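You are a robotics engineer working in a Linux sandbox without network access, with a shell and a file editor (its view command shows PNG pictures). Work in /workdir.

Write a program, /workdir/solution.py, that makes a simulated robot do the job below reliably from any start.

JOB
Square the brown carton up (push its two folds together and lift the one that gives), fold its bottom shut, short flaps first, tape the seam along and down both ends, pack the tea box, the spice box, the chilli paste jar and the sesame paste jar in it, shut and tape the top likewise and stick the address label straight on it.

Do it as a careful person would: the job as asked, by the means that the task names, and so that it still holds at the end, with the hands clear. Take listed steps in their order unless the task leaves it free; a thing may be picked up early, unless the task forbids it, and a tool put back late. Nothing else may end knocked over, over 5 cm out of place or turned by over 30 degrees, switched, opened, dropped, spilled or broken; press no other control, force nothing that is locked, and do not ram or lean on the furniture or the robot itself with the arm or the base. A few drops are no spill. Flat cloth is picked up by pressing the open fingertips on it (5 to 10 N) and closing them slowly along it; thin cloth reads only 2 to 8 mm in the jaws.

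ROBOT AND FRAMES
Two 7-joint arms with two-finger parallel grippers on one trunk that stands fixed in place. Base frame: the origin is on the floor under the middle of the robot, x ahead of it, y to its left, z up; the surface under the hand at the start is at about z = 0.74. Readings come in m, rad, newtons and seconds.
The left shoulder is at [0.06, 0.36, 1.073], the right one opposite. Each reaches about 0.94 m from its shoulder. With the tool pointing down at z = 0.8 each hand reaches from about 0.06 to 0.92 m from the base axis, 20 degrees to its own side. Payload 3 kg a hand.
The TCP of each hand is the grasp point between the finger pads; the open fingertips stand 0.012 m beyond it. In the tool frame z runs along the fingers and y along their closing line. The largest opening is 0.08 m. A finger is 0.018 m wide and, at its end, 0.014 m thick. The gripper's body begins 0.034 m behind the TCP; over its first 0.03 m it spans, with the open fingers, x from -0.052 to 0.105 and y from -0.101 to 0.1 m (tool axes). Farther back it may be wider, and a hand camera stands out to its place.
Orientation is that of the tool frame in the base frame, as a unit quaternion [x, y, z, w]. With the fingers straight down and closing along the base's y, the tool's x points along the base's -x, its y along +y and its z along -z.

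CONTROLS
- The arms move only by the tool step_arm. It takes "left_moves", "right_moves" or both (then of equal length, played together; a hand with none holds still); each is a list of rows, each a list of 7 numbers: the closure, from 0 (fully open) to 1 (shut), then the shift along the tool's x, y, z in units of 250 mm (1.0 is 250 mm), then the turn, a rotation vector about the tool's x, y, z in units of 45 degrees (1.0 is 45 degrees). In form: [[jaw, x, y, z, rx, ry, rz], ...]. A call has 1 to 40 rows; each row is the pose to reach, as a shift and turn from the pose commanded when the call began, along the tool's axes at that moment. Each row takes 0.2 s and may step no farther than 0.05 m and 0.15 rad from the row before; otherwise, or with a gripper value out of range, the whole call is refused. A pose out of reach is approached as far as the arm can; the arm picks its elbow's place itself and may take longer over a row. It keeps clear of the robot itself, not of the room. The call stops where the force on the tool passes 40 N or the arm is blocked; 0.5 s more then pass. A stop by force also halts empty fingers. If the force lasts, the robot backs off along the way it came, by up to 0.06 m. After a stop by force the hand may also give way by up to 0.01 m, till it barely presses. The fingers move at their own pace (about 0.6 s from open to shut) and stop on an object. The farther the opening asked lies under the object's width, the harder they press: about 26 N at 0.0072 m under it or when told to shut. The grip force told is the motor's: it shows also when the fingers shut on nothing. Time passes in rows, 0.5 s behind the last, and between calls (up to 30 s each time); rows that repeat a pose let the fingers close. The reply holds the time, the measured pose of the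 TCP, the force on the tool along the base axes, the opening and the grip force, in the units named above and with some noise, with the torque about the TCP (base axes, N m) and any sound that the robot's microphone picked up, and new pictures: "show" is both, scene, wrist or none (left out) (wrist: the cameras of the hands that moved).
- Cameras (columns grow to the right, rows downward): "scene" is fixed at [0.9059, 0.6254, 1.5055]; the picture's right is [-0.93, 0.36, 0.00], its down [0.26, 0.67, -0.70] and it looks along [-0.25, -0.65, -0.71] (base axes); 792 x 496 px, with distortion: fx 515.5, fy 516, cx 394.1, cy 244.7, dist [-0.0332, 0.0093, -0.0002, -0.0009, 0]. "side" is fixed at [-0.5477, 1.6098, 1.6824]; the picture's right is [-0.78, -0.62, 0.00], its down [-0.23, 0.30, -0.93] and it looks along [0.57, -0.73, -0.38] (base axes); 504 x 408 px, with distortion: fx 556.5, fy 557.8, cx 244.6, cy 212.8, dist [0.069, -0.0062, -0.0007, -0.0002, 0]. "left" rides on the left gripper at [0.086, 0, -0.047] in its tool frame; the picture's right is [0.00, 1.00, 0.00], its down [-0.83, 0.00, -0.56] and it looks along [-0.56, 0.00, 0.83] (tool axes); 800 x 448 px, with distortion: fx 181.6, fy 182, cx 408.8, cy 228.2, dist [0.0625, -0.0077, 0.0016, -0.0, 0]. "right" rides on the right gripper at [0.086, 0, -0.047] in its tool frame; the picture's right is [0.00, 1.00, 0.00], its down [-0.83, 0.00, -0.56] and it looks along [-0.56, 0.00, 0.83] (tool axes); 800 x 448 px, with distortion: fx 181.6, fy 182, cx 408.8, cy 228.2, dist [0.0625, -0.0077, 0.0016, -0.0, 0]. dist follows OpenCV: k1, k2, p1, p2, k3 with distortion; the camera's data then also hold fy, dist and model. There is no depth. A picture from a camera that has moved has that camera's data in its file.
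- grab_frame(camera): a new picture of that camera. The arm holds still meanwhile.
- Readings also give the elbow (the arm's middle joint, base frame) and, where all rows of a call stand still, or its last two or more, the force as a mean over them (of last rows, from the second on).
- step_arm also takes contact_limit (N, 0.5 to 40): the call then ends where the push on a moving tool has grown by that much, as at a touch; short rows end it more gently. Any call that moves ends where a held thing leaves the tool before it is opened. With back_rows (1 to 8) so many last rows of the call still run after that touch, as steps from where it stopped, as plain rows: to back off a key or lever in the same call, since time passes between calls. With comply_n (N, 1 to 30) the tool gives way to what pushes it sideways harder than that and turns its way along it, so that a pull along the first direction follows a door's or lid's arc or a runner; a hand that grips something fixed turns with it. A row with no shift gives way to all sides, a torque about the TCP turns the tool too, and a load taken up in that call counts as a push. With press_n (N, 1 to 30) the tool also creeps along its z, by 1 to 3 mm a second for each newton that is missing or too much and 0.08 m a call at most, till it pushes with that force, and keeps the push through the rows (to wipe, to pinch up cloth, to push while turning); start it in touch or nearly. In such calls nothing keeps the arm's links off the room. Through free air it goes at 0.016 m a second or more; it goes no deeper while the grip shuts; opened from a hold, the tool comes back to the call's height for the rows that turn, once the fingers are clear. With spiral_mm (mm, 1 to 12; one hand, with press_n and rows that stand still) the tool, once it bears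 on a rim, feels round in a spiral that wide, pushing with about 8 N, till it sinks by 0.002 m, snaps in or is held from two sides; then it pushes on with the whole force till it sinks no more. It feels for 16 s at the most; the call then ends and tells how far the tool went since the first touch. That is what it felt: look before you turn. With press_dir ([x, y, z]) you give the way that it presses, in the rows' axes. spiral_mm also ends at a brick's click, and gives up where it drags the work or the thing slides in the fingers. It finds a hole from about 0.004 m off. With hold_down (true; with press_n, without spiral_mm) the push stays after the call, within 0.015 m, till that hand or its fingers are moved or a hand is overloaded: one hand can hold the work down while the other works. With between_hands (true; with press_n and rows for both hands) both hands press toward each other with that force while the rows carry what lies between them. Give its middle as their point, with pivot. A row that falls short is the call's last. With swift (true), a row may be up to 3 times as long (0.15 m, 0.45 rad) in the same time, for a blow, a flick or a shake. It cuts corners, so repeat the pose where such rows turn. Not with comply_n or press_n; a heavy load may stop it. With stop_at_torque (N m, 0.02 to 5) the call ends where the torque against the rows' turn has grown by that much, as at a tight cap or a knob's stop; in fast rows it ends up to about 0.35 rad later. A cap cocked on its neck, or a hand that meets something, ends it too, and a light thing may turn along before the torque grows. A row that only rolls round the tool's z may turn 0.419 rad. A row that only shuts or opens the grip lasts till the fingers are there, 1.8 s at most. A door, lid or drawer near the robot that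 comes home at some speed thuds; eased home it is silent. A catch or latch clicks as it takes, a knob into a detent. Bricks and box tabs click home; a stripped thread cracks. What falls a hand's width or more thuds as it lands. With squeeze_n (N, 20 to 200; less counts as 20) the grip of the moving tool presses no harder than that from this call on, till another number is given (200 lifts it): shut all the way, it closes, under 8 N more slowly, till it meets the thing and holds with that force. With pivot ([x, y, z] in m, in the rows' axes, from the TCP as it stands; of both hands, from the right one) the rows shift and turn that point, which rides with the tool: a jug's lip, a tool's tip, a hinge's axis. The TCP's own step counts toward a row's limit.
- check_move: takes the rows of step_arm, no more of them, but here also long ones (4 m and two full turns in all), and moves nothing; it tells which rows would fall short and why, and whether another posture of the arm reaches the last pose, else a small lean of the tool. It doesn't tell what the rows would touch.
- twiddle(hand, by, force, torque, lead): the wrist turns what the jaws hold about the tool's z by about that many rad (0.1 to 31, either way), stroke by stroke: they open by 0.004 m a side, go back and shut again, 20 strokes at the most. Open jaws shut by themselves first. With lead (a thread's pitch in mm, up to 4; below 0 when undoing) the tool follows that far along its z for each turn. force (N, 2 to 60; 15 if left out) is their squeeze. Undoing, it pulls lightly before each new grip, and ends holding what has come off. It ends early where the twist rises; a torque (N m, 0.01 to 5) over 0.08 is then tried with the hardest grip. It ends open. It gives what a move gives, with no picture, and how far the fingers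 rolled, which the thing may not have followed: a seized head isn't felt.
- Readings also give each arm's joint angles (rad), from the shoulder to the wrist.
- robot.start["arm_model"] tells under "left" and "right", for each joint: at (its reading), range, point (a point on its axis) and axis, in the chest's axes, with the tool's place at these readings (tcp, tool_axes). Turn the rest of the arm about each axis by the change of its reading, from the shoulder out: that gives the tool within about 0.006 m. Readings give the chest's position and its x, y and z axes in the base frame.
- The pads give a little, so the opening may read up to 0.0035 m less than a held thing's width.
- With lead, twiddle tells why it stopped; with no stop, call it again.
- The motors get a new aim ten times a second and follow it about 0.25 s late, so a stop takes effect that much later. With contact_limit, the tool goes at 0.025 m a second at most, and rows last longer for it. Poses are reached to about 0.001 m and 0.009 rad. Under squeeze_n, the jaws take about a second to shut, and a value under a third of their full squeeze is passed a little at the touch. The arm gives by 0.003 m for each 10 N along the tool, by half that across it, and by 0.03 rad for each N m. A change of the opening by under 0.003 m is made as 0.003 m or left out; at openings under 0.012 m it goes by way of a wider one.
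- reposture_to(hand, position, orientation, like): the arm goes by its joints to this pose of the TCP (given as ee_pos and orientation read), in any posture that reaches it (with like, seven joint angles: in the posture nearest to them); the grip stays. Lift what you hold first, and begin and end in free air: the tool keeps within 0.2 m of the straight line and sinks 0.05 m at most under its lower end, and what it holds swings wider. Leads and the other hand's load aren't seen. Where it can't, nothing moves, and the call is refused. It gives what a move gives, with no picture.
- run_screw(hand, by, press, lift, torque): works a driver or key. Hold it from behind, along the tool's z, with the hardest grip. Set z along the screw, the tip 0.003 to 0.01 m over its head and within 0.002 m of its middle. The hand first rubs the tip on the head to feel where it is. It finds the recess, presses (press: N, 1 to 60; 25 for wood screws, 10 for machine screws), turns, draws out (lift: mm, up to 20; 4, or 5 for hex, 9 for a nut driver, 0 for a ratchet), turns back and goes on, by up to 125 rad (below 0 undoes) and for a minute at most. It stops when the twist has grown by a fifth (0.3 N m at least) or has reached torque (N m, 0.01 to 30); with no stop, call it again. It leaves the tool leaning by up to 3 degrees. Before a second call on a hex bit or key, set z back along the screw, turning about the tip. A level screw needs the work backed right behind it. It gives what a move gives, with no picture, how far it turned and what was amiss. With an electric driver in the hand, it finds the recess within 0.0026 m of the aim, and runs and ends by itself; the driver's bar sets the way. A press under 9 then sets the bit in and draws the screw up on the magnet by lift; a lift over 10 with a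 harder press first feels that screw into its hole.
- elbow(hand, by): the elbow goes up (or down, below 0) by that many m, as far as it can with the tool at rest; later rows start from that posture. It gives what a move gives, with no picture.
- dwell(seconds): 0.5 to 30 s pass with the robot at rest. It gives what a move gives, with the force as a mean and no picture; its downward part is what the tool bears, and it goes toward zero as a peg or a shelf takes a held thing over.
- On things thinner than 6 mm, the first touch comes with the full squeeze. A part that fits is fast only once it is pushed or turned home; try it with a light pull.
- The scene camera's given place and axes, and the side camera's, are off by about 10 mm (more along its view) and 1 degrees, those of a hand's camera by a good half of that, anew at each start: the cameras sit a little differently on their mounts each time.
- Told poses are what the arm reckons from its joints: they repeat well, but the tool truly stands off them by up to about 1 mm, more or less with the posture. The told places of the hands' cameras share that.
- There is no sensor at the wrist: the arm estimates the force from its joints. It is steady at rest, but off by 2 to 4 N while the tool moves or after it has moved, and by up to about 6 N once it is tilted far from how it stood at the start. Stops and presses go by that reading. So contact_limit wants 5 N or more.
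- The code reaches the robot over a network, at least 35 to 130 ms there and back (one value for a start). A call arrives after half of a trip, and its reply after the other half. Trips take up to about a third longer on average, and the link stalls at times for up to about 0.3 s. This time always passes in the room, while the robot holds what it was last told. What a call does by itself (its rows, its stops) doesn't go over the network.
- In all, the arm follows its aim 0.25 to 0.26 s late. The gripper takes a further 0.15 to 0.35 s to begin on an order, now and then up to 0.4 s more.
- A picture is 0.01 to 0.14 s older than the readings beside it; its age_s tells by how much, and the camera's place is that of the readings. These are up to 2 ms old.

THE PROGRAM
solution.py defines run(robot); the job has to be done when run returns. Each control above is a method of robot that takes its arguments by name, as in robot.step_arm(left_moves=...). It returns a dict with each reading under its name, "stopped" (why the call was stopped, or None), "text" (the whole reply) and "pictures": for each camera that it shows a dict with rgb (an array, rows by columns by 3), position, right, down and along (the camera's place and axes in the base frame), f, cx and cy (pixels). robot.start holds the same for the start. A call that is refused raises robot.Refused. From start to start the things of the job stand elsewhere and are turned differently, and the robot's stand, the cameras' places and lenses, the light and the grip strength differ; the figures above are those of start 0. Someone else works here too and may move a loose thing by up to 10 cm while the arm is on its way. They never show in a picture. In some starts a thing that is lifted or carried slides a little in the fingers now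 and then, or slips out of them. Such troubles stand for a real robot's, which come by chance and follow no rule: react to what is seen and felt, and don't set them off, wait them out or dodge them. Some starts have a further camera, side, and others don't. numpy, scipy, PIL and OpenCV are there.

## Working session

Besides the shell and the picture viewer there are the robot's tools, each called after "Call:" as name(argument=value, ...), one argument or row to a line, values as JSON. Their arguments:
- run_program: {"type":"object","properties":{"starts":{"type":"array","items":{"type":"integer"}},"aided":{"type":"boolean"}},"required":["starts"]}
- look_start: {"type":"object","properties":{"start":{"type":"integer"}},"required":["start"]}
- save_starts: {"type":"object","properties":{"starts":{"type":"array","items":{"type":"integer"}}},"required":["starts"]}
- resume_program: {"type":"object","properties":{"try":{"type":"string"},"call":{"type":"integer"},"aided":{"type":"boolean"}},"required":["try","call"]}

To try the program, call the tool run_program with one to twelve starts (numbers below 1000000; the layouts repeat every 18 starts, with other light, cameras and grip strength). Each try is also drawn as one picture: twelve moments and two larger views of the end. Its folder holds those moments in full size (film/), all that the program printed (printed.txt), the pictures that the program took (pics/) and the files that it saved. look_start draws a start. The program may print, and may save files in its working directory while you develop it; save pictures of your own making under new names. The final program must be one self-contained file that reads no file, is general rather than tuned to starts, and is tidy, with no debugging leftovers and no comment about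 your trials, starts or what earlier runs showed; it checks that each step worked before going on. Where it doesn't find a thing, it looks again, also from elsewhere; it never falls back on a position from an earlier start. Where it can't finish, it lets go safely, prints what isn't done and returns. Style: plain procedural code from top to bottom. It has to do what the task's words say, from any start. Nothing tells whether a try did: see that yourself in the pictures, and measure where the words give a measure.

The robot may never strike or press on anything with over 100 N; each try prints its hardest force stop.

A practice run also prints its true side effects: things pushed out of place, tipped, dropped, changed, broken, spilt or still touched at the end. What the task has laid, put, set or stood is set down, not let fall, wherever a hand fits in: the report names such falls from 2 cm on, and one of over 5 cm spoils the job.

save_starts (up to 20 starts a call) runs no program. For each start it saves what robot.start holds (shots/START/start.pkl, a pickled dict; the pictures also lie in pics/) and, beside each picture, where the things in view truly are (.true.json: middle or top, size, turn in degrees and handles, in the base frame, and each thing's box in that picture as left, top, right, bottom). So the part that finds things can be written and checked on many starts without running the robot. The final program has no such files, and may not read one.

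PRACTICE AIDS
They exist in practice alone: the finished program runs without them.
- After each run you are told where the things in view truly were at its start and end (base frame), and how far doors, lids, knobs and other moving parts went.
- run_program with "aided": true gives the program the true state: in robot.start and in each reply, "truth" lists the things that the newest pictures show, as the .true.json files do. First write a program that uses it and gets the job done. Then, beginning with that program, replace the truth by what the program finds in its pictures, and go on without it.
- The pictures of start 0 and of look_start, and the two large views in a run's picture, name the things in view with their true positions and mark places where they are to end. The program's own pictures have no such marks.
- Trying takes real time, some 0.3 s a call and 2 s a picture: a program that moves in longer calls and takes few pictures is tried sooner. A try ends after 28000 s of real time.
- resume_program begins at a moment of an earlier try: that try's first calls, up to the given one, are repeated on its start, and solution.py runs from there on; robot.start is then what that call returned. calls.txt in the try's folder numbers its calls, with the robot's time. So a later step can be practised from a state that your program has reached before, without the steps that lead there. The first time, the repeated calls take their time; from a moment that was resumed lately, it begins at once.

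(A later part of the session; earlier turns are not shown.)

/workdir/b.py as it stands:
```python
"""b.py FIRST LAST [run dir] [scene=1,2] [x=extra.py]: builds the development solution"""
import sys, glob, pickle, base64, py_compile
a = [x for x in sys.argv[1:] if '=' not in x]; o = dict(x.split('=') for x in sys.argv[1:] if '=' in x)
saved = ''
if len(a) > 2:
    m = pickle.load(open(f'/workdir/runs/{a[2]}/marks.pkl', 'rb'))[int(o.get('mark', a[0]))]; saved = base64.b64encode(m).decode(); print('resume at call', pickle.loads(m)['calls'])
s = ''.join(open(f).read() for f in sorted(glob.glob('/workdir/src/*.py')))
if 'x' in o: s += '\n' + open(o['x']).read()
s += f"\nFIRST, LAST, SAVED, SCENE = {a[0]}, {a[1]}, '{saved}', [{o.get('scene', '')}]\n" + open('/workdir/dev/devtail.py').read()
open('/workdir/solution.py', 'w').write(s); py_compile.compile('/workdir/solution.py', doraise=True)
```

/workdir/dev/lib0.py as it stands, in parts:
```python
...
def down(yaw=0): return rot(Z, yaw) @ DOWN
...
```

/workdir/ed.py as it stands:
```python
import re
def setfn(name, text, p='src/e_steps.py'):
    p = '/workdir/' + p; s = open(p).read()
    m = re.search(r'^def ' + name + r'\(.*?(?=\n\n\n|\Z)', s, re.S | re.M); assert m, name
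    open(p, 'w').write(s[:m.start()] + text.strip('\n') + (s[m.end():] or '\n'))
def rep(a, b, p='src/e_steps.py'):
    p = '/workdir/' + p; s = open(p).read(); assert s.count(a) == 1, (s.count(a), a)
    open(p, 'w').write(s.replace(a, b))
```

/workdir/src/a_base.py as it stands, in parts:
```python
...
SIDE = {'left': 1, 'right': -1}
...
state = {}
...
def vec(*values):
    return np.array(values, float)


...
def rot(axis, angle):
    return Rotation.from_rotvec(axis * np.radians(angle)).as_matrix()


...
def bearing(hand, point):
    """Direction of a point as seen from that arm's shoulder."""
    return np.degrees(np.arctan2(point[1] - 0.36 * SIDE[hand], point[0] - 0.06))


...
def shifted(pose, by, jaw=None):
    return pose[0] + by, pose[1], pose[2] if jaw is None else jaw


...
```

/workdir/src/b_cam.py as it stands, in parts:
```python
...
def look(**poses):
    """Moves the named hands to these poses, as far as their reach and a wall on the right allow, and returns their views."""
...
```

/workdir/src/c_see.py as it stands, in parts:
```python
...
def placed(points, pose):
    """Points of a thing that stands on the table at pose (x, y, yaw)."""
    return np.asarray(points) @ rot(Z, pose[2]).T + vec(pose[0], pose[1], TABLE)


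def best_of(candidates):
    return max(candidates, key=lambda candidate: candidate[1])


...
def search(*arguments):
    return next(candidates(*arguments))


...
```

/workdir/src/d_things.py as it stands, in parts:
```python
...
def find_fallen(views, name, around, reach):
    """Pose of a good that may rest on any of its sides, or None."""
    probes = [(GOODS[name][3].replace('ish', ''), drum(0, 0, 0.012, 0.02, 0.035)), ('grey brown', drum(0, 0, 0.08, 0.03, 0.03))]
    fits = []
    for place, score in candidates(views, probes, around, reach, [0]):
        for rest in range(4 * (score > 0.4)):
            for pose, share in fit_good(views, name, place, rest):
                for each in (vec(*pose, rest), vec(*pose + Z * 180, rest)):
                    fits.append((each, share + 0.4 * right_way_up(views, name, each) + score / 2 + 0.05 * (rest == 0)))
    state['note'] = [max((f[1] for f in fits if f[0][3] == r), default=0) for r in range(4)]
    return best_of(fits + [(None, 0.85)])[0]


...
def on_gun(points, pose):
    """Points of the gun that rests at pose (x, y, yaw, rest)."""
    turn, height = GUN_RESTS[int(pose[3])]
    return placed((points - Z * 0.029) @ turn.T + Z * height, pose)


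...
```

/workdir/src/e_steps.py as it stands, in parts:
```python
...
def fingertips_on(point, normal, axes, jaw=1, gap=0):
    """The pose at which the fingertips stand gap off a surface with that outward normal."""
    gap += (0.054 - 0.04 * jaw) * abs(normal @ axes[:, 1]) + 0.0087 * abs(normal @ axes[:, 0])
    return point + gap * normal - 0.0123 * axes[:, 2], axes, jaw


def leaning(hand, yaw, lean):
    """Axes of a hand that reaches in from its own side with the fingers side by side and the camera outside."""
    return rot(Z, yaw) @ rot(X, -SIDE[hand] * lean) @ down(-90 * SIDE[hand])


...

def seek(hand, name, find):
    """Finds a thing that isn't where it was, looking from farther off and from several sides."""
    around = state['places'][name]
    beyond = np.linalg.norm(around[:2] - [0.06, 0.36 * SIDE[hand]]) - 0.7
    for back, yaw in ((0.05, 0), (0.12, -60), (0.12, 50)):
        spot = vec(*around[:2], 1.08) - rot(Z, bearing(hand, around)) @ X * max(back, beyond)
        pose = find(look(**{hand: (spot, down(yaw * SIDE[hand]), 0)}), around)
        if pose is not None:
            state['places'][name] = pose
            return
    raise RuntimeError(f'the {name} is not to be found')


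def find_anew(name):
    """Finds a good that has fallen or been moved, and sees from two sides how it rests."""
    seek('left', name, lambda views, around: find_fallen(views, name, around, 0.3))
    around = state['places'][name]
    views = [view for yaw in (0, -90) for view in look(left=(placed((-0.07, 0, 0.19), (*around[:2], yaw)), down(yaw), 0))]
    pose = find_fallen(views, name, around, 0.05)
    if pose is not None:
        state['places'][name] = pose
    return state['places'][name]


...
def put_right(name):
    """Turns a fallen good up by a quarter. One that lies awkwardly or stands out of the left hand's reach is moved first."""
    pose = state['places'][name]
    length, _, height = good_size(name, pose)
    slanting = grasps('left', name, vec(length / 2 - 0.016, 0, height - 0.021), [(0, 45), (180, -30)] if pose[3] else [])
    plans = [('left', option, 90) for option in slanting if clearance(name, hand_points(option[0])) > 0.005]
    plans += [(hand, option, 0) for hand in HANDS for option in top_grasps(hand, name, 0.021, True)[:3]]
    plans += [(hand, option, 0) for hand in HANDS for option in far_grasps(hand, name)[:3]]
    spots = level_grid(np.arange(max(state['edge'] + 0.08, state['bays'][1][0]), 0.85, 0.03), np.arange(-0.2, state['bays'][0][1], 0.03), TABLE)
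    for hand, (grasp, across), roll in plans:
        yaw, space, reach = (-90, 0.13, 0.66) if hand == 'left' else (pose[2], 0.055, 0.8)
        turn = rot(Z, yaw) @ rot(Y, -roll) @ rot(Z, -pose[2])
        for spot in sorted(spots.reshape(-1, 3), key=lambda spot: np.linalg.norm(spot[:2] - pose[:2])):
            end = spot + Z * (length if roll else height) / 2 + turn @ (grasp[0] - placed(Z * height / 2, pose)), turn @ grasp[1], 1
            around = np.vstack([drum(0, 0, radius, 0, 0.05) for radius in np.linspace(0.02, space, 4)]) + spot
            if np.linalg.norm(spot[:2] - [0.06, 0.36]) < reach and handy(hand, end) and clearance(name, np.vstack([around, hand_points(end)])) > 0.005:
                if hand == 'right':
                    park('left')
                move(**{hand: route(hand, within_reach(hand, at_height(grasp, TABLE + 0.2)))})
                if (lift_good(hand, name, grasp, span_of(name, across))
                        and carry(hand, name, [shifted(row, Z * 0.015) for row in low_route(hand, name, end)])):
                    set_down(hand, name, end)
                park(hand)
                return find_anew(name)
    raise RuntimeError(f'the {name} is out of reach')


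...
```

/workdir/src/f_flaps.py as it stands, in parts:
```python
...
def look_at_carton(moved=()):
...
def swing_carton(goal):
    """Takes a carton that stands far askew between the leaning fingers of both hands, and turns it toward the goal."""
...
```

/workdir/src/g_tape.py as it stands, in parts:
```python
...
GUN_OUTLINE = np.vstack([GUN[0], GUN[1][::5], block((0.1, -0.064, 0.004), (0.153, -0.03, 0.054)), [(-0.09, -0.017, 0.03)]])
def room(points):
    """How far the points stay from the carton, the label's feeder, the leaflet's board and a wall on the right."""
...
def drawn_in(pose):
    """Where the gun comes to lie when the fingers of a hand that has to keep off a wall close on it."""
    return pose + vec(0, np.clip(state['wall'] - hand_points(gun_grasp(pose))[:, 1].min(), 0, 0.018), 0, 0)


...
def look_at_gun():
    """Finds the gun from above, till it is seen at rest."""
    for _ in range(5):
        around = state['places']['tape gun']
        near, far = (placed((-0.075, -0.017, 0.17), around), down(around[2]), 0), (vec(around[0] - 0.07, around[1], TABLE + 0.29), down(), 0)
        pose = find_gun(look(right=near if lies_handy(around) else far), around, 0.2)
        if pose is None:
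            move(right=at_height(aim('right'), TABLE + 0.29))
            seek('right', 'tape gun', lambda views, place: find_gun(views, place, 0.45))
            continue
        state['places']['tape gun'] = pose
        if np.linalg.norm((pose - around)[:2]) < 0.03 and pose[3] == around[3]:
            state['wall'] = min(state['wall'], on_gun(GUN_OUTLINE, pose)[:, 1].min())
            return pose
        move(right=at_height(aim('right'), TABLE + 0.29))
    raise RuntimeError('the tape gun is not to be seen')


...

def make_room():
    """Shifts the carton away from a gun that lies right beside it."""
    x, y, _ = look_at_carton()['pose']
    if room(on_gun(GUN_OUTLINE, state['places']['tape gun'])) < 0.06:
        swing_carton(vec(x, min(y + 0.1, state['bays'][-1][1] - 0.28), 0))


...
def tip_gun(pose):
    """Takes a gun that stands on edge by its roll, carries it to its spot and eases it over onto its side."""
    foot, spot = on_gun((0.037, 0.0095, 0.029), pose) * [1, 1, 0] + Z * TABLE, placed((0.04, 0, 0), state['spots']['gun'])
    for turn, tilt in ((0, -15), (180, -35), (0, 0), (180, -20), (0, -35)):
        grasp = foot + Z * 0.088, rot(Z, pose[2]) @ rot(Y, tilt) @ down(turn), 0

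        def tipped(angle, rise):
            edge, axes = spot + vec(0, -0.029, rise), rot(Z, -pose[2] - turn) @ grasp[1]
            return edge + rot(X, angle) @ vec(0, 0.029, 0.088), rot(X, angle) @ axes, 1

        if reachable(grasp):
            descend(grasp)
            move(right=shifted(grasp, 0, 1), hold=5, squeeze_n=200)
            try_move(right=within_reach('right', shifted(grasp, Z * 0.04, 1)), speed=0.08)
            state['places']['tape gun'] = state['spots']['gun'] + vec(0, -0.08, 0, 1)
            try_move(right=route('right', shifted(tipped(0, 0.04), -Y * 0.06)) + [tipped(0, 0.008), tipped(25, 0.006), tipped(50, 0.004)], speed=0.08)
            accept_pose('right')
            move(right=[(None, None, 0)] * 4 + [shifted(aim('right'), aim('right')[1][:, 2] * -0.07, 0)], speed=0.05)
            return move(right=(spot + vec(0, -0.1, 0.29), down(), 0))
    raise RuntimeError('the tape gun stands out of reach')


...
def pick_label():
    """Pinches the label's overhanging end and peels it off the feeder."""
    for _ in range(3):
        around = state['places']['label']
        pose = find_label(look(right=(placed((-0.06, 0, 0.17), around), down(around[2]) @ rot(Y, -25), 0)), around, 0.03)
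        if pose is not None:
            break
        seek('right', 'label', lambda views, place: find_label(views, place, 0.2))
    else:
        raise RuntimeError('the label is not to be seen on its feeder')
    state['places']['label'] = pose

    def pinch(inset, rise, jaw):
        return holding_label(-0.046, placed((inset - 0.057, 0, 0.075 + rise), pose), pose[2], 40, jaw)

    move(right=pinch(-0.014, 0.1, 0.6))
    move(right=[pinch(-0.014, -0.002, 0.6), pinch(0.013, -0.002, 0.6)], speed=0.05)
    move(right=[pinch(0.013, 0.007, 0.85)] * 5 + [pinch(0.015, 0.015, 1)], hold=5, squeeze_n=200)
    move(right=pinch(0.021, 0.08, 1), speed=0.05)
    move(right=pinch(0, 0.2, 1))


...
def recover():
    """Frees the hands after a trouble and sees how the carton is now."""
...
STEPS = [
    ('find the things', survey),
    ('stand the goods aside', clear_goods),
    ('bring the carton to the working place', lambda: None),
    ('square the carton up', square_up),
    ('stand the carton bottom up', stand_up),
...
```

```bash
cd /workdir && grep -H "\* fallen" runs/0[4-9]*/log.txt | python3 -c "
import sys,re
L=[]
for l in sys.stdin:
    m=re.search(r'\(([-\d ]+)\)',l); 
    if m: L.append((max(map(int,m.group(1).split())),l.strip().replace('/log.txt:','').replace('runs/','')[:130]))
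L.sort(); print(len(L))
for s,l in L[:14]: print(s,l)
"; sed -n 1,400p src/a_base.py | grep -n "^def " 
```

```text
233
37 090_start39  * fallen sesame paste jar None (30 37 37 21) true 626,212,773 y85 t0
69 087_start33  * fallen spice box None (54 69 52 49) true 700,333,775 y162 t0
75 087_start33  * fallen spice box None (58 75 53 51) true 700,333,775 y162 t0
83 087_start33  * fallen spice box None (83 77 69 78) true 701,332,775 y163 t0
85 087_start33  * fallen spice box 699,231 63.3 1.0 (84 85 66 77) true 700,333,775 y162 t0
85 087_start33  * fallen spice box 822,204 163.0 1.0 (59 85 62 54) true 700,333,775 y162 t0
92 087_start33  * fallen spice box 705,314 89.9 2.0 (77 82 92 72) true 700,333,775 y162 t0
96 087_start33  * fallen spice box 786,209 -3.4 0.0 (96 92 91 78) true 700,333,775 y162 t0
103 087_start33  * fallen spice box 696,322 71.8 2.0 (89 87 103 84) true 699,337,775 y161 t0
103 087_start33  * fallen spice box 781,223 324.9 1.0 (98 103 97 80) true 700,333,775 y162 t0
104 087_start33  * fallen spice box 697,322 72.4 2.0 (87 84 104 82) true 700,337,775 y161 t0
105 087_start33  * fallen spice box 703,318 63.4 2.0 (85 86 105 80) true 700,334,775 y161 t0
106 087_start33  * fallen spice box 698,322 67.6 2.0 (93 88 106 81) true 699,337,775 y161 t0
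106 087_start33  * fallen spice box 702,317 63.0 2.0 (87 85 106 82) true 700,334,775 y161 t0
20:def vec(*values):
24:def unit(v):
28:def sin(angle):
32:def cos(angle):
36:def wrap(angle, period=360):
40:def rot(axis, angle):
44:def down(yaw=0):
49:def bearing(hand, point):
56:def measured(hand):
61:def force(hand):
65:def opening(hand):
69:def aim(hand):
74:def accept_pose(hand, share=1.0):
81:def accept_poses():
86:def interpolate(paths, speed, turn):
107:def try_move(left=None, right=None, speed=0.22, turn=0.72, hold=0, show=None, **options):
133:def move(**arguments):
139:def move_both(path, **arguments):
144:def shifted(pose, by, jaw=None):
148:def at_height(pose, height):
152:def heading(axes):
156:def twist(hand, position, axes):
161:def stretch(hand, position, axes):
167:def within_reach(hand, pose):
175:def route(hand, goal):
182:def reposture(hand, pose, inward=0):
197:def relax(hand):
203:def begin(robot):
```

```bash
cd /workdir && sed -n 1,135p src/f_flaps.py
```

```text
# ---------------------------------------------------------------- flaps

def look_at_carton(moved=()):
    carton = state['carton']
    for _ in range(2):
        around = carton['pose']
        look_for('carton', lambda views: find_carton(views, moved), around, TABLE + carton['middle'] + 0.25)
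        if np.linalg.norm((carton['pose'] - around)[:2]) < 0.04:
            break
    return carton


def check_flaps(flaps, expected, tolerance):
    state['carton']['flaps'].update(dict.fromkeys(flaps, expected))
    angles = look_at_carton(flaps)['flaps']
    for flap in flaps:
        if abs(angles[flap] - expected) > tolerance:
            raise RuntimeError(f'the {flap} flap stands at {angles[flap]:.0f} degrees')


def stands_at(spot, slack=1):
    miss = state['carton']['pose'] - state['spots'][spot]
    return np.linalg.norm(miss[:2]) < 0.015 * slack and abs(miss[2]) < 4 * slack


def on_carton(x, y, z):
    """A point given from the middle of the standing carton's shut upper face."""
    return placed((x, y, state['carton']['middle'] + 0.0527 + z), state['carton']['pose'])


def on_flap(flap, angle, radius, axes, jaw=1, gap=0, inside=False):
    """The pose at which the fingertips touch a flap that is bent inward by angle."""
    distance, height = hinge(flap)
    outward = rot(Z, state['carton']['pose'][2]) @ FLAPS[flap]
    point = placed(Z * height, state['carton']['pose']) + outward * (distance - radius * sin(angle)) + Z * radius * cos(angle)
    return fingertips_on(point, (outward * cos(angle) + Z * sin(angle)) * (-1 if inside else 1), axes, jaw, gap + 0.0017)


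def lift_hands():
    move_both(lambda hand: at_height(aim(hand), max(aim(hand)[0][2], on_carton(0, 0, 0.11)[2])))


def fold_short_flaps():
    """Folds both upright short flaps in at once, past flat, so that they stay more than half shut."""
    carton = state['carton']

    def push(hand, angle, gap=0, beyond=0):
        axes = rot(Z, carton['pose'][2]) @ rot(X, -SIDE[hand] * np.interp(angle, (90, 125), (42, 32))) @ down()
        return on_flap(hand, angle, beyond + np.interp(angle, (60, 135), (0.05, 0.032)), axes, gap=gap)

    start = min(carton['flaps'][hand] for hand in HANDS)
    move_both(lambda hand: push(hand, min(start, 10), 0.03, 0.05))
    move_both(lambda hand: [push(hand, start, 0.02)] + [push(hand, angle) for angle in np.linspace(start, 118, 12)], speed=0.07, hold=8)
    move_both(lambda hand: [push(hand, angle, 0.003) for angle in np.linspace(118, 35, 7)], speed=0.1)
    lift_hands()
    check_flaps(HANDS, 62, 22)


def spread_flaps():
    """Bends the left and right flaps out to make room for the hand. Bent farther, they would not stay shut later."""
    carton = state['carton']

    def push(hand, angle, gap=0, radius=0.06):
        return on_flap(hand, angle, radius, leaning(hand, carton['pose'][2], 12), gap=gap, inside=True)

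    start = max(carton['flaps'][hand] for hand in HANDS)
    move_both(lambda hand: push(hand, start, 0.015, 0.1))
    move_both(lambda hand: [push(hand, start, 0.015)] + [push(hand, angle) for angle in np.linspace(start, -103, 12)], speed=0.08, hold=5)
    move_both(lambda hand: [push(hand, angle, 0.003) for angle in np.linspace(-103, -35, 7)], speed=0.1)
    lift_hands()
    check_flaps(HANDS, -54, 15)


def gather_flaps(flaps, peak):
    """Sweeps two facing flaps, which are spread, up and inward to the peak angle."""
    carton = state['carton']
    yaw = carton['pose'][2] - 90 * ('far' in flaps)

    def push(hand, angle, gap=0, beyond=0):
        flap = flaps[HANDS.index(hand)]
        lean = np.interp(angle, (-60, 60), (-18, 12) if flap == 'far' else (15, 30))
        return on_flap(flap, angle, beyond + np.interp(angle, (20, 100), (0.06, 0.043)), leaning(hand, yaw, lean), gap=gap)

    start = min(0, *(carton['flaps'][flap] for flap in flaps)) - 16
    move_both(lambda hand: route(hand, at_height(push(hand, start, 0, 0.025), on_carton(0, 0, 0.12)[2])))
    move_both(lambda hand: [push(hand, start, 0, 0.025)] + [push(hand, angle) for angle in np.linspace(start, peak, 18)], speed=0.06, hold=8)
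    move_both(lambda hand: [push(hand, angle, 0.003) for angle in np.linspace(peak, peak / 2 - 25, 6)], speed=0.1)
    lift_hands()
    check_flaps(flaps, 0.64 * peak - 16, 22)


def turn_carton(spot):
    """Gives the empty carton a quarter turn on the table by one of its upright long flaps."""
    carton = state['carton']
    lengthwise = spot != 'crosswise'
    flap, way = ('right', 1) if lengthwise else ('near', -1)
    if carton['lengthwise'] != lengthwise:
        order = ['far', 'left', 'near', 'right']
        carton.update(pose=carton['pose'] - Z * 90 * way, lengthwise=lengthwise,
                      flaps={order[(index + way) % 4]: carton['flaps'][name] for index, name in enumerate(order)})
    start, goal = carton['pose'], state['spots'][spot]
    (distance, height), angle = hinge(flap), carton['flaps'][flap]
    point = FLAPS[flap] * (distance - 0.055 * sin(angle)) + Z * (height + 0.055 * cos(angle))
    axes = rot(np.cross(FLAPS[flap], Z), angle) @ down(135 + 45 * way)

    def pinch(share, rise, jaw):
        pose = start + (goal - start) * share
        return placed(point + Z * rise, pose), rot(Z, pose[2]) @ axes, jaw

    move(left=shifted(aim('left'), Y * 0.13), right=pinch(0, 0.06, 0.5))
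    move(right=pinch(0, 0, 0.5), speed=0.1)
    move(right=pinch(0, 0, 1), hold=4, squeeze_n=200)
    if opening('right') < 0.0015:
        raise RuntimeError('the fingers missed the flap')
    move(right=[pinch(share, 0.001, 1) for share in np.linspace(0, 1, 20)])
    carton['pose'] = goal
    move(right=[pinch(1, 0, 0.5)] * 4 + [pinch(1, 0.06, 0.5)], speed=0.15)
    look_at_carton()
    push_carton(spot)


def swing_carton(goal):
    """Takes a carton that stands far askew between the leaning fingers of both hands, and turns it toward the goal."""
    carton, start = state['carton'], state['carton']['pose']
    yaw = wrap(start[2] + 12, 90) - 12
    half, across = hinge('left' if abs(wrap(start[2] - yaw, 180)) < 45 else 'far')[0], rot(Z, yaw) @ Y
    shift, turn = across * (across @ (goal - start)) * (abs(yaw) < 15), np.clip(yaw + goal[2] - start[2], -62, 38) - yaw

    def grip(hand, slid, turned, gap=0, rise=0):
        outward = rot(Z, turn * turned) @ across * SIDE[hand]
        point = placed(Z * (max(carton['middle'], 0.085) + rise), start) + shift * slid + outward * half
        return fingertips_on(point, outward, leaning(hand, yaw + turn * turned, 45), 0, gap + 0.001)
```

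```bash
cd /workdir && grep -H "\* fallen" runs/0[4-9]*/log.txt | grep -v 087_start33 | python3 -c "
import sys,re
L=[]
for l in sys.stdin:
    m=re.search(r'\(([-\d ]+)\)',l); 
    if m: L.append((max(map(int,m.group(1).split())),l.strip().replace('/log.txt:','').replace('runs/','')[:130]))
L.sort(); print(len(L))
for s,l in L[:12]: print(s,l)
"; sed -n 135,200p src/f_flaps.py; sed -n 100,215p src/a_base.py; grep -n "^def clear_hands" -A22 src/g_tape.py
```

```text
183
37 090_start39  * fallen sesame paste jar None (30 37 37 21) true 626,212,773 y85 t0
120 088_start33  * fallen spice box 701,324 66.4 2.0 (88 89 120 83) true 699,339,775 y161 t0
121 088_start33  * fallen spice box 710,330 81.7 2.0 (111 115 121 83) true 699,339,775 y161 t0
125 075_start30  * fallen spice box 550,219 87.3 2.0 (99 123 125 94) true 541,220,775 y90 t0
135 090_start39  * fallen sesame paste jar 626,213 8.7 0.0 (135 112 112 113) true 626,212,773 y85 t0
139 090_start39  * fallen chilli paste jar 488,46 -18.5 0.0 (139 79 79 104) true 488,46,777 y-17 t0
140 087_start34  * fallen spice box 603,453 276.9 2.0 (136 132 140 131) true 596,447,775 y-90 t0
140 090_start39  * fallen chilli paste jar 488,46 160.8 0.0 (140 75 75 106) true 488,46,777 y-17 t0
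140 090_start39  * fallen chilli paste jar 488,46 161.7 0.0 (140 77 77 103) true 488,46,777 y-17 t0
140 090_start39  * fallen chilli paste jar 488,46 161.9 0.0 (140 77 77 104) true 488,46,777 y-17 t0
141 090_start39  * fallen chilli paste jar 488,46 -17.9 0.0 (141 74 74 105) true 488,46,777 y-17 t0
141 090_start39  * fallen chilli paste jar 488,46 -18.4 0.0 (141 76 76 105) true 488,46,777 y-17 t0

    move_both(lambda hand: grip(hand, 0, 0, 0.04, 0.14))
    move_both(lambda hand: grip(hand, 0, 0, 0.02), speed=0.08)
    move_both(lambda hand: [grip(hand, 0, 0)] + [grip(hand, 1, share) for share in np.linspace(0, 1, 12)], speed=0.04)
    move_both(lambda hand: [grip(hand, 1, 1, 0.02), grip(hand, 1, 1, 0.04, 0.14)], speed=0.1)
    carton['pose'] = start + shift + Z * turn


def push_carton(spot, slack=1):
    """Slides the carton back to its place between the hands if it has strayed."""
    carton, goal = state['carton'], state['spots'][spot]

    def grip(hand, share, gap, rise=0, roll=90):
        pose = carton['pose'] + (goal - carton['pose']) * share
        return between_hands(hand, placed(Z * (carton['middle'] + 0.015 + rise), pose), pose[2], roll, hinge(hand)[0] + gap, 0.2, 6)

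    for _ in range(6):
        if stands_at(spot, slack):
            return
        if abs(carton['pose'][2] - goal[2]) > 20:
            swing_carton(goal)
            look_at_carton()
            continue
        move_both(lambda hand: [grip(hand, 0, 0.06, 0.2, 0), grip(hand, 0, 0.05, 0.13)])
        move_both(lambda hand: [grip(hand, 0, 0.025), grip(hand, 0, 0.008)], speed=0.08)
        move_both(lambda hand: [grip(hand, share, -0.001) for share in (0, *np.linspace(0, 1, 8), 1)], speed=0.04, turn=0.3)
        move_both(lambda hand: [grip(hand, 1, 0.006), grip(hand, 1, 0.03), grip(hand, 1, 0.05, 0.2)], speed=0.15)
        turn_hands_down()
        carton['pose'] = goal
        look_at_carton()
    raise RuntimeError('the carton does not stay in its place')


def fold_long_flaps():
    """Holds both short flaps flat with the left hand and folds the long flaps over them, the right one first.

    A long flap is started by its top edge, pressing down, as a push from the side would slide the carton away.
    """
    carton = state['carton']
    yaw = carton['pose'][2]

    def push(hand, angle, gap=0, beyond=0):
        lean = np.interp(angle, (5, 45), (35, 55))
        radius = beyond + np.interp(angle, (min(10, carton['flaps'][hand]), 14, 35, 90), (0.075, 0.072, 0.07, 0.045))
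        return on_flap(hand, angle, radius, leaning(hand, yaw, lean), jaw=0, gap=gap - 0.0087 * max(0, cos(angle + lean)))

    def sweep(hand):
        return [push(hand, angle) for angle in np.linspace(carton['flaps'][hand], 95, 18)]

    def ready(hand, beyond=0):
        return push(hand, carton['flaps'][hand], 0.025, beyond)

    press = fingertips_on(on_carton(0.033 * sin(carton['skew']), 0.033, -0.007), Z, leaning('left', yaw, 3), 0)
    move(left=shifted(press, Z * 0.1), right=ready('right', 0.04))
    move(left=press, right=ready('right'), speed=0.06)
    move(right=sweep('right'), speed=0.05, hold=2)
    move(left=[shifted(press, Z * 0.11), shifted(press, Z * 0.11 + Y * 0.05), ready('left', 0.04), ready('left')], speed=0.12)
    move(left=sweep('left'), speed=0.05, hold=10)
    move_both(lambda hand: [on_flap(hand, angle, 0.045, leaning(hand, yaw, 55), 0, 0.003) for angle in range(80, 20, -10)], speed=0.1)
    lift_hands()
    carton['flaps'].update(far=85, near=85)
    check_flaps(HANDS, 50, 20)


def turn_over():
    """Takes the carton between the hands by its long walls and turns it end over end onto its taped bottom."""
            for hand, (position, axes, _) in now.items():
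                rows[hand].append((position + share * (goals[hand][0] - position),
                                   axes @ Rotation.from_rotvec(share * turns[hand]).as_matrix(), goals[hand][2]))
        now = goals
    return rows


def try_move(left=None, right=None, speed=0.22, turn=0.72, hold=0, show=None, **options):
    """Moves the hands through waypoints (position, axes, jaw). Returns why they stopped short, or None."""
    paths = {hand: [path] if isinstance(path, tuple) else path
             for hand, path in zip(HANDS, (left, right)) if path is not None}
    rows = {hand: poses + poses[-1:] * hold for hand, poses in interpolate(paths, speed, turn).items()}
    while any(rows.values()):
        steps = {}
        for hand, poses in rows.items():
            origin, base, _ = aim(hand)
            steps[hand] = np.array([[jaw, *(base.T @ (position - origin) / 0.25),
                                     *(Rotation.from_matrix(base.T @ axes).as_rotvec(degrees=True) / 45)]
                                    for position, axes, jaw in poses[:40]])
        count = min(np.cumprod(np.linalg.norm(step[:, 4:], axis=1) < 2.9).sum() for step in steps.values())
        arguments = {hand + '_moves': step[:count].tolist() for hand, step in steps.items()}
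        for hand, poses in rows.items():
            state['aim'][hand], rows[hand] = poses[count - 1], poses[count:]
        if show and not any(rows.values()):
            arguments['show'] = show
        reply = state['reply'] = state['robot'].step_arm(**arguments, **options)
        stopped = reply['stopped'] or ('a pose was out of reach' if 'out of reach' in reply['text'] else None)
        if stopped:
            accept_poses()
            return stopped
    return None


def move(**arguments):
    stopped = try_move(**arguments)
    if stopped:
        raise RuntimeError(stopped)


def move_both(path, **arguments):
    """Moves each hand through the waypoints that path(hand) gives."""
    move(**{hand: path(hand) for hand in HANDS}, **arguments)


def shifted(pose, by, jaw=None):
    return pose[0] + by, pose[1], pose[2] if jaw is None else jaw


def at_height(pose, height):
    return shifted(pose, Z * (height - pose[0][2]))


def heading(axes):
    return np.degrees(np.arctan2(-axes[1, 0], -axes[0, 0]))


def twist(hand, position, axes):
    """How far a downward hand's last joint is from the middle of its range, which ends at 164 degrees."""
    return wrap(heading(axes) - bearing(hand, position) + 45 * SIDE[hand])


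def stretch(hand, position, axes):
    """Distance from the shoulder to the wrist, which cannot pass 0.72."""
    arm = position - 0.207 * axes[:, 2] - vec(0.06, 0.36 * SIDE[hand], 1.073)
    return np.linalg.norm(arm - 0.088 * unit(arm - (arm @ axes[:, 2]) * axes[:, 2]))


def within_reach(hand, pose):
    """The pose, drawn in toward the shoulder as far as the arm needs."""
    for _ in range(30):
        if stretch(hand, *pose[:2]) > 0.7:
            pose = shifted(pose, rot(Z, bearing(hand, pose[0])) @ X * -0.01)
    return pose


def route(hand, goal):
    """Waypoints to a goal that turn a downward hand the way its last joint allows."""
    position, axes, _ = aim(hand)
    turn = twist(hand, *goal[:2]) + bearing(hand, goal[0]) - twist(hand, position, axes) - bearing(hand, position)
    return [((position + goal[0]) / 2, down(heading(axes) + turn / 2), goal[2]), goal] if abs(turn) > 150 else [goal]


def reposture(hand, pose, inward=0):
    """Takes a downward pose in free air by way of the joints, with the wrist unwound and the elbow swung inward by that angle."""
    position, axes, _ = pose
    like = [np.radians(inward - SIDE[hand] * bearing(hand, position)), 0.2, np.radians(-inward), 1.9, 0, 1.0,
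            np.radians(SIDE[hand] * twist(hand, position, axes) - 45)]
    try:
        state['reply'] = state['robot'].reposture_to(hand=hand, position=position.tolist(), like=list(map(float, like)),
                                                     orientation=Rotation.from_matrix(axes).as_quat().tolist())
    except state['robot'].Refused:
        return
    state['aim'][hand] = position, axes, aim(hand)[2]
    if state['reply']['stopped']:
        accept_poses()


def relax(hand):
    """Brings the elbow back where it has wandered sideways."""
    if abs(state['reply'][hand + '_joint angles'][2]) > 0.55:
        reposture(hand, aim(hand))


def begin(robot):
    state.clear()
    state.update(robot=robot, reply=robot.start, mount={hand: np.zeros(6) for hand in HANDS}, packed=set(), wall=-0.52)
    state['aim'] = {hand: (*measured(hand), 0.0) for hand in HANDS}
543:def clear_hands():
544-    """Puts down what the hands hold, opens them and takes them up and aside."""
545-    if aim('left')[2] == 1 and opening('left') > 0.03:
546-        try_move(left=at_height(aim('left'), TABLE + 0.05), contact_limit=7)
547-    try_move(left=[(None, None, min(aim('left')[2], jaw_for(opening('left') + 0.009)))] * 3 + [at_height(aim('left'), 1.06)[:2]], speed=0.12)
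548-    if holds_gun():
549-        if aim('right')[1][2, 2] > -0.8:
550-            move(left=shifted(aim('left'), Y * 0.1), right=shifted(aim('right'), Z * 0.12), speed=0.08)
551-            carry_gun([shifted(roller_at(0, 0.1, 60), -Y * 0.15)] + raising_way()[::-1], speed=0.15)
552-        return_gun()
553-    elif 'gun home' in state and aim('right')[2] == 1:
554-        carry_gun(aim('right'))
555-    try_move(right=[(None, None, min(aim('right')[2], 0.8))] * 3 + [at_height(aim('right'), 1.06)[:2]], speed=0.12)
556-    for hand in HANDS:
557-        reposture(hand, (vec(0.55, 0.36 * SIDE[hand], 1.1), leaning(hand, 0, 12), 0))
558-
559-
560-def recover():
561-    """Frees the hands after a trouble and sees how the carton is now."""
562-    clear_hands()
563-    if 'carton' in state:
564-        look_at_carton(HANDS)
565-    elif 'tube' in state:
```

```bash
cd /workdir && cat > e_tmp.py <<'EOF'
from ed import *
rep('''    """Finds a good that has fallen or been moved, and sees from two sides how it rests."""
    seek('left', name, lambda views, around: find_fallen(views, name, around, 0.3))
    around = state['places'][name]
    views = [view for yaw in (0, -90) for view in look(left=(placed((-0.07, 0, 0.19), (*around[:2], yaw)), down(yaw), 0))]
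    pose = find_fallen(views, name, around, 0.05)
    if pose is not None:
        state['places'][name] = pose
    return state['places'][name]
''','''    """Finds a good that has fallen or been moved. It counts as found once two close views show how it rests."""
    around, views = state['places'][name], []
    aside = 0.2 if around[1] < 0.4 else -0.25
    for back, left, yaw, reach in ((0.05, 0, 0, 0.3), (0.12, aside, -60, 0.3), (0.28, 0, 0, 0.45)):
        views += look(left=shifted(lookout('left', around, back, yaw), Y * left))
        pose = find_fallen(views, name, around, reach)
        if pose is not None:
            views += [view for turn in (0, -90) for view in look(left=(placed((-0.07, 0, 0.19), (*pose[:2], turn)), down(turn), 0))]
            pose = find_fallen(views[-2:], name, pose, 0.05)
        if pose is not None:
            state['places'][name] = pose
            return pose
    raise RuntimeError(f'the {name} is not to be found')
''')
rep('''def seek(hand, name, find):
    """Finds a thing that isn't where it was, looking from farther off and from several sides."""
    around = state['places'][name]
    beyond = np.linalg.norm(around[:2] - [0.06, 0.36 * SIDE[hand]]) - 0.7
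    for back, yaw in ((0.05, 0), (0.12, -60), (0.12, 50)):
        spot = vec(*around[:2], 1.08) - rot(Z, bearing(hand, around)) @ X * max(back, beyond)
        pose = find(look(**{hand: (spot, down(yaw * SIDE[hand]), 0)}), around)
''','''def lookout(hand, around, back, yaw):
    """A pose from which a hand overlooks the table round a place."""
    distance = np.linalg.norm(around[:2] - [0.06, 0.36 * SIDE[hand]])
    back = np.clip(back, distance - 0.7, distance - 0.33)
    return vec(*around[:2], 1.08) - rot(Z, bearing(hand, around)) @ X * back, down(yaw * SIDE[hand]), 0


def seek(name, find):
    """Finds a thing that isn't where it was with the right hand, looking from farther off and from several sides."""
    around = state['places'][name]
    for back, yaw in ((0.05, 0), (0.12, -60), (0.12, 50)):
        pose = find(look(right=lookout('right', around, back, yaw)), around)
''')
rep("seek('right', 'tape gun',","seek('tape gun',",'src/g_tape.py')
rep("seek('right', 'label',","seek('label',",'src/g_tape.py')
rep("best_of(fits + [(None, 0.85)])","best_of(fits + [(None, 1.1)])",'src/d_things.py')
rep('''                return find_anew(name)
    raise RuntimeError(f'the {name} is out of reach')''','''                return find_anew(name)
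    find_anew(name)
    raise RuntimeError(f'the {name} is out of reach')''')
rep('''def swing_carton(goal):''','''def swing_carton(goal, lean=45, depth=0.0527):''','src/f_flaps.py')
rep('''point = placed(Z * (max(carton['middle'], 0.085) + rise), start) + shift * slid + outward * half
        return fingertips_on(point, outward, leaning(hand, yaw + turn * turned, 45), 0, gap + 0.001)''',
'''point = placed(Z * (max(carton['middle'] + 0.0527 - depth, 0.085) + rise), start) + shift * slid + outward * half
        return fingertips_on(point, outward, leaning(hand, yaw + turn * turned, lean), 0, gap + 0.001)''','src/f_flaps.py')
rep('''    """Shifts the carton away from a gun that lies right beside it."""
    x, y, _ = look_at_carton()['pose']
    if room(on_gun(GUN_OUTLINE, state['places']['tape gun'])) < 0.06:
        swing_carton(vec(x, min(y + 0.1, state['bays'][-1][1] - 0.28), 0))
''','''    """Shifts the carton away from a gun that has fallen beside it, with the hands steep so that they pass over the gun."""
    x, y, _ = look_at_carton()['pose']
    if room(on_gun(GUN_OUTLINE, state['places']['tape gun'])) < 0.12:
        swing_carton(vec(x, min(y + 0.12, state['bays'][-1][1] - 0.28), 0), 20, 0.025)
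''','src/g_tape.py')
rep('''    raise RuntimeError('the tape gun stands out of reach')''','''    make_room()
    raise RuntimeError('the tape gun stands out of reach')''','src/g_tape.py')
EOF
python3 e_tmp.py; sed -n 100,125p runs/096_start68/calls.txt | tr '\n' ';'; cat x1.py
cat > x9.py <<'EOF'
def setup():
    state['gun home'] = drawn_in(state['places']['tape gun']); state['places']['tape gun'] = vec(0.6, -0.15, 0, 1)
    recover()
STEPS[7] = ('setup', setup)
EOF
python3 b.py 7 8 097_start68 mark=8 x=x9.py scene=8
```

```text
100 257.5 s step_arm;101 259.2 s reposture_to;102 262.1 s step_arm;103 264.7 s step_arm;104 267.3 s step_arm;105 268.1 s step_arm;106 269.2 s reposture_to;107 271.8 s step_arm;108 273.6 s step_arm;109 276.2 s step_arm;110 277.8 s reposture_to;111 281.4 s reposture_to;112 283.4 s step_arm;113 286.5 s step_arm;114 290.9 s step_arm;115 292.1 s step_arm;116 293.3 s step_arm;117 294.7 s step_arm;118 297.0 s step_arm;119 298.6 s step_arm;120 300.4 s reposture_to;121 304.2 s reposture_to;122 307.2 s step_arm;123 310.9 s step_arm;124 312.3 s step_arm;125 314.5 s step_arm;def attempt(step, robot):
    step()
resume at call 93
```

Call:
resume_program(
  try="096_start68",
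  call=111,
  aided=true,
)

```text
start 68: the program ran to its end; ended at 551 s after 117 calls; force stops 0; side effects: none; picture: runs/098_start68/film.png
truly, at the start (base frame, m): brown carton middle [0.658, -0.034, 0.742], turned -74.0 degrees; tea box middle [0.574, 0.186, 0.777], turned 140.0 degrees; brown carton inside top [0.615, -0.046, 0.818], turned -74.0 degrees; spice box middle [0.683, 0.289, 0.775], turned 163.0 degrees; chilli paste jar middle [0.664, 0.209, 0.777], turned -85.0 degrees; sesame paste jar middle [0.853, 0.311, 0.773], turned -172.0 degrees; address label middle [0.926, -0.34, 0.815], turned -88.0 degrees; brown carton back bottom flap middle [0.612, -0.202, 0.751], turned to 0.0 degrees (shut 90.0, open 0.0); brown carton back wall middle [0.698, -0.179, 0.751], turned to 178.0 degrees (shut 90.0, open 0.0); brown carton back top flap middle [0.783, -0.155, 0.751], turned to 0.0 degrees (shut 90.0, open 0.0); brown carton front bottom flap middle [0.572, -0.058, 0.742], turned to 0.0 degrees (shut 90.0, open 0.0); brown carton left bottom flap middle [0.568, -0.028, 0.748], turned to 0.0 degrees (shut 90.0, open 0.0); brown carton left wall middle [0.649, -0.005, 0.748], turned to 2.0 degrees (shut 90.0, open 0.0); red tape gun middle [0.697, -0.439, 0.769], turned 5.0 degrees; brown carton front top flap middle [0.743, -0.01, 0.742], turned to 0.0 degrees (shut 90.0, open 0.0); brown carton left top flap middle [0.731, 0.018, 0.748], turned to 0.0 degrees (shut 90.0, open 0.0)
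truly, at the end (base frame, m): brown carton middle [0.602, -0.045, 0.866], turned 1.0 degrees; tea box middle [0.566, 0.601, 0.777], turned 90.0 degrees; brown carton inside top [0.601, 0.032, 0.911], turned 1.0 degrees; spice box middle [0.566, 0.706, 0.775], turned -90.0 degrees; chilli paste jar middle [0.667, 0.6, 0.777], turned -176.0 degrees; sesame paste jar middle [0.666, 0.704, 0.773], turned 153.0 degrees; address label middle [0.926, -0.34, 0.815], turned -88.0 degrees; brown carton back bottom flap middle [0.607, 0.07, 0.917], turned to 90.3 degrees (shut 90.0, open 0.0); brown carton back wall middle [0.606, 0.109, 0.866], turned to 92.6 degrees (shut 90.0, open 0.0); red tape gun middle [0.696, -0.421, 0.769], turned 5.0 degrees; brown carton left bottom flap middle [0.535, 0.029, 0.913], turned to 90.0 degrees (shut 90.0, open 0.0); brown carton right bottom flap middle [0.673, 0.034, 0.913], turned to 90.0 degrees (shut 90.0, open 0.0); brown carton front bottom flap middle [0.601, -0.007, 0.917], turned to 90.3 degrees (shut 90.0, open 0.0); brown carton left wall middle [0.497, 0.03, 0.866], turned to 87.4 degrees (shut 90.0, open 0.0); brown carton back top flap middle [0.606, 0.107, 0.778], turned to 1.9 degrees (shut 90.0, open 0.0); brown carton right wall middle [0.711, 0.033, 0.866], turned to 87.4 degrees (shut 90.0, open 0.0)
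truly, parts that move: brown carton back bottom flap turns from 90 (shut) to 0 (open) degrees: 0 at the start, 0 to 90.3 on the way, 90.3 at the end; brown carton back wall turns from 90 (shut) to 0 (open) degrees: 178 at the start, 45 to 178 on the way, 92.6 at the end; brown carton back top flap turns from 90 (shut) to 0 (open) degrees: 0 at the start, 0 to 2.3 on the way, 1.9 at the end; brown carton front bottom flap turns from 90 (shut) to 0 (open) degrees: 0 at the start, 0 to 90.3 on the way, 90.3 at the end; brown carton left bottom flap turns from 90 (shut) to 0 (open) degrees: 0 at the start, 0 to 110.1 on the way, 90 at the end; brown carton left wall turns from 90 (shut) to 0 (open) degrees: 2 at the start, 2 to 135 on the way, 87.4 at the end; brown carton front top flap turns from 90 (shut) to 0 (open) degrees: 0 at the start, 0 to 3.9 on the way, 0.9 at the end; brown carton left top flap turns from 90 (shut) to 0 (open) degrees: 0 at the start, 0 to 0 on the way, 0 at the end
```

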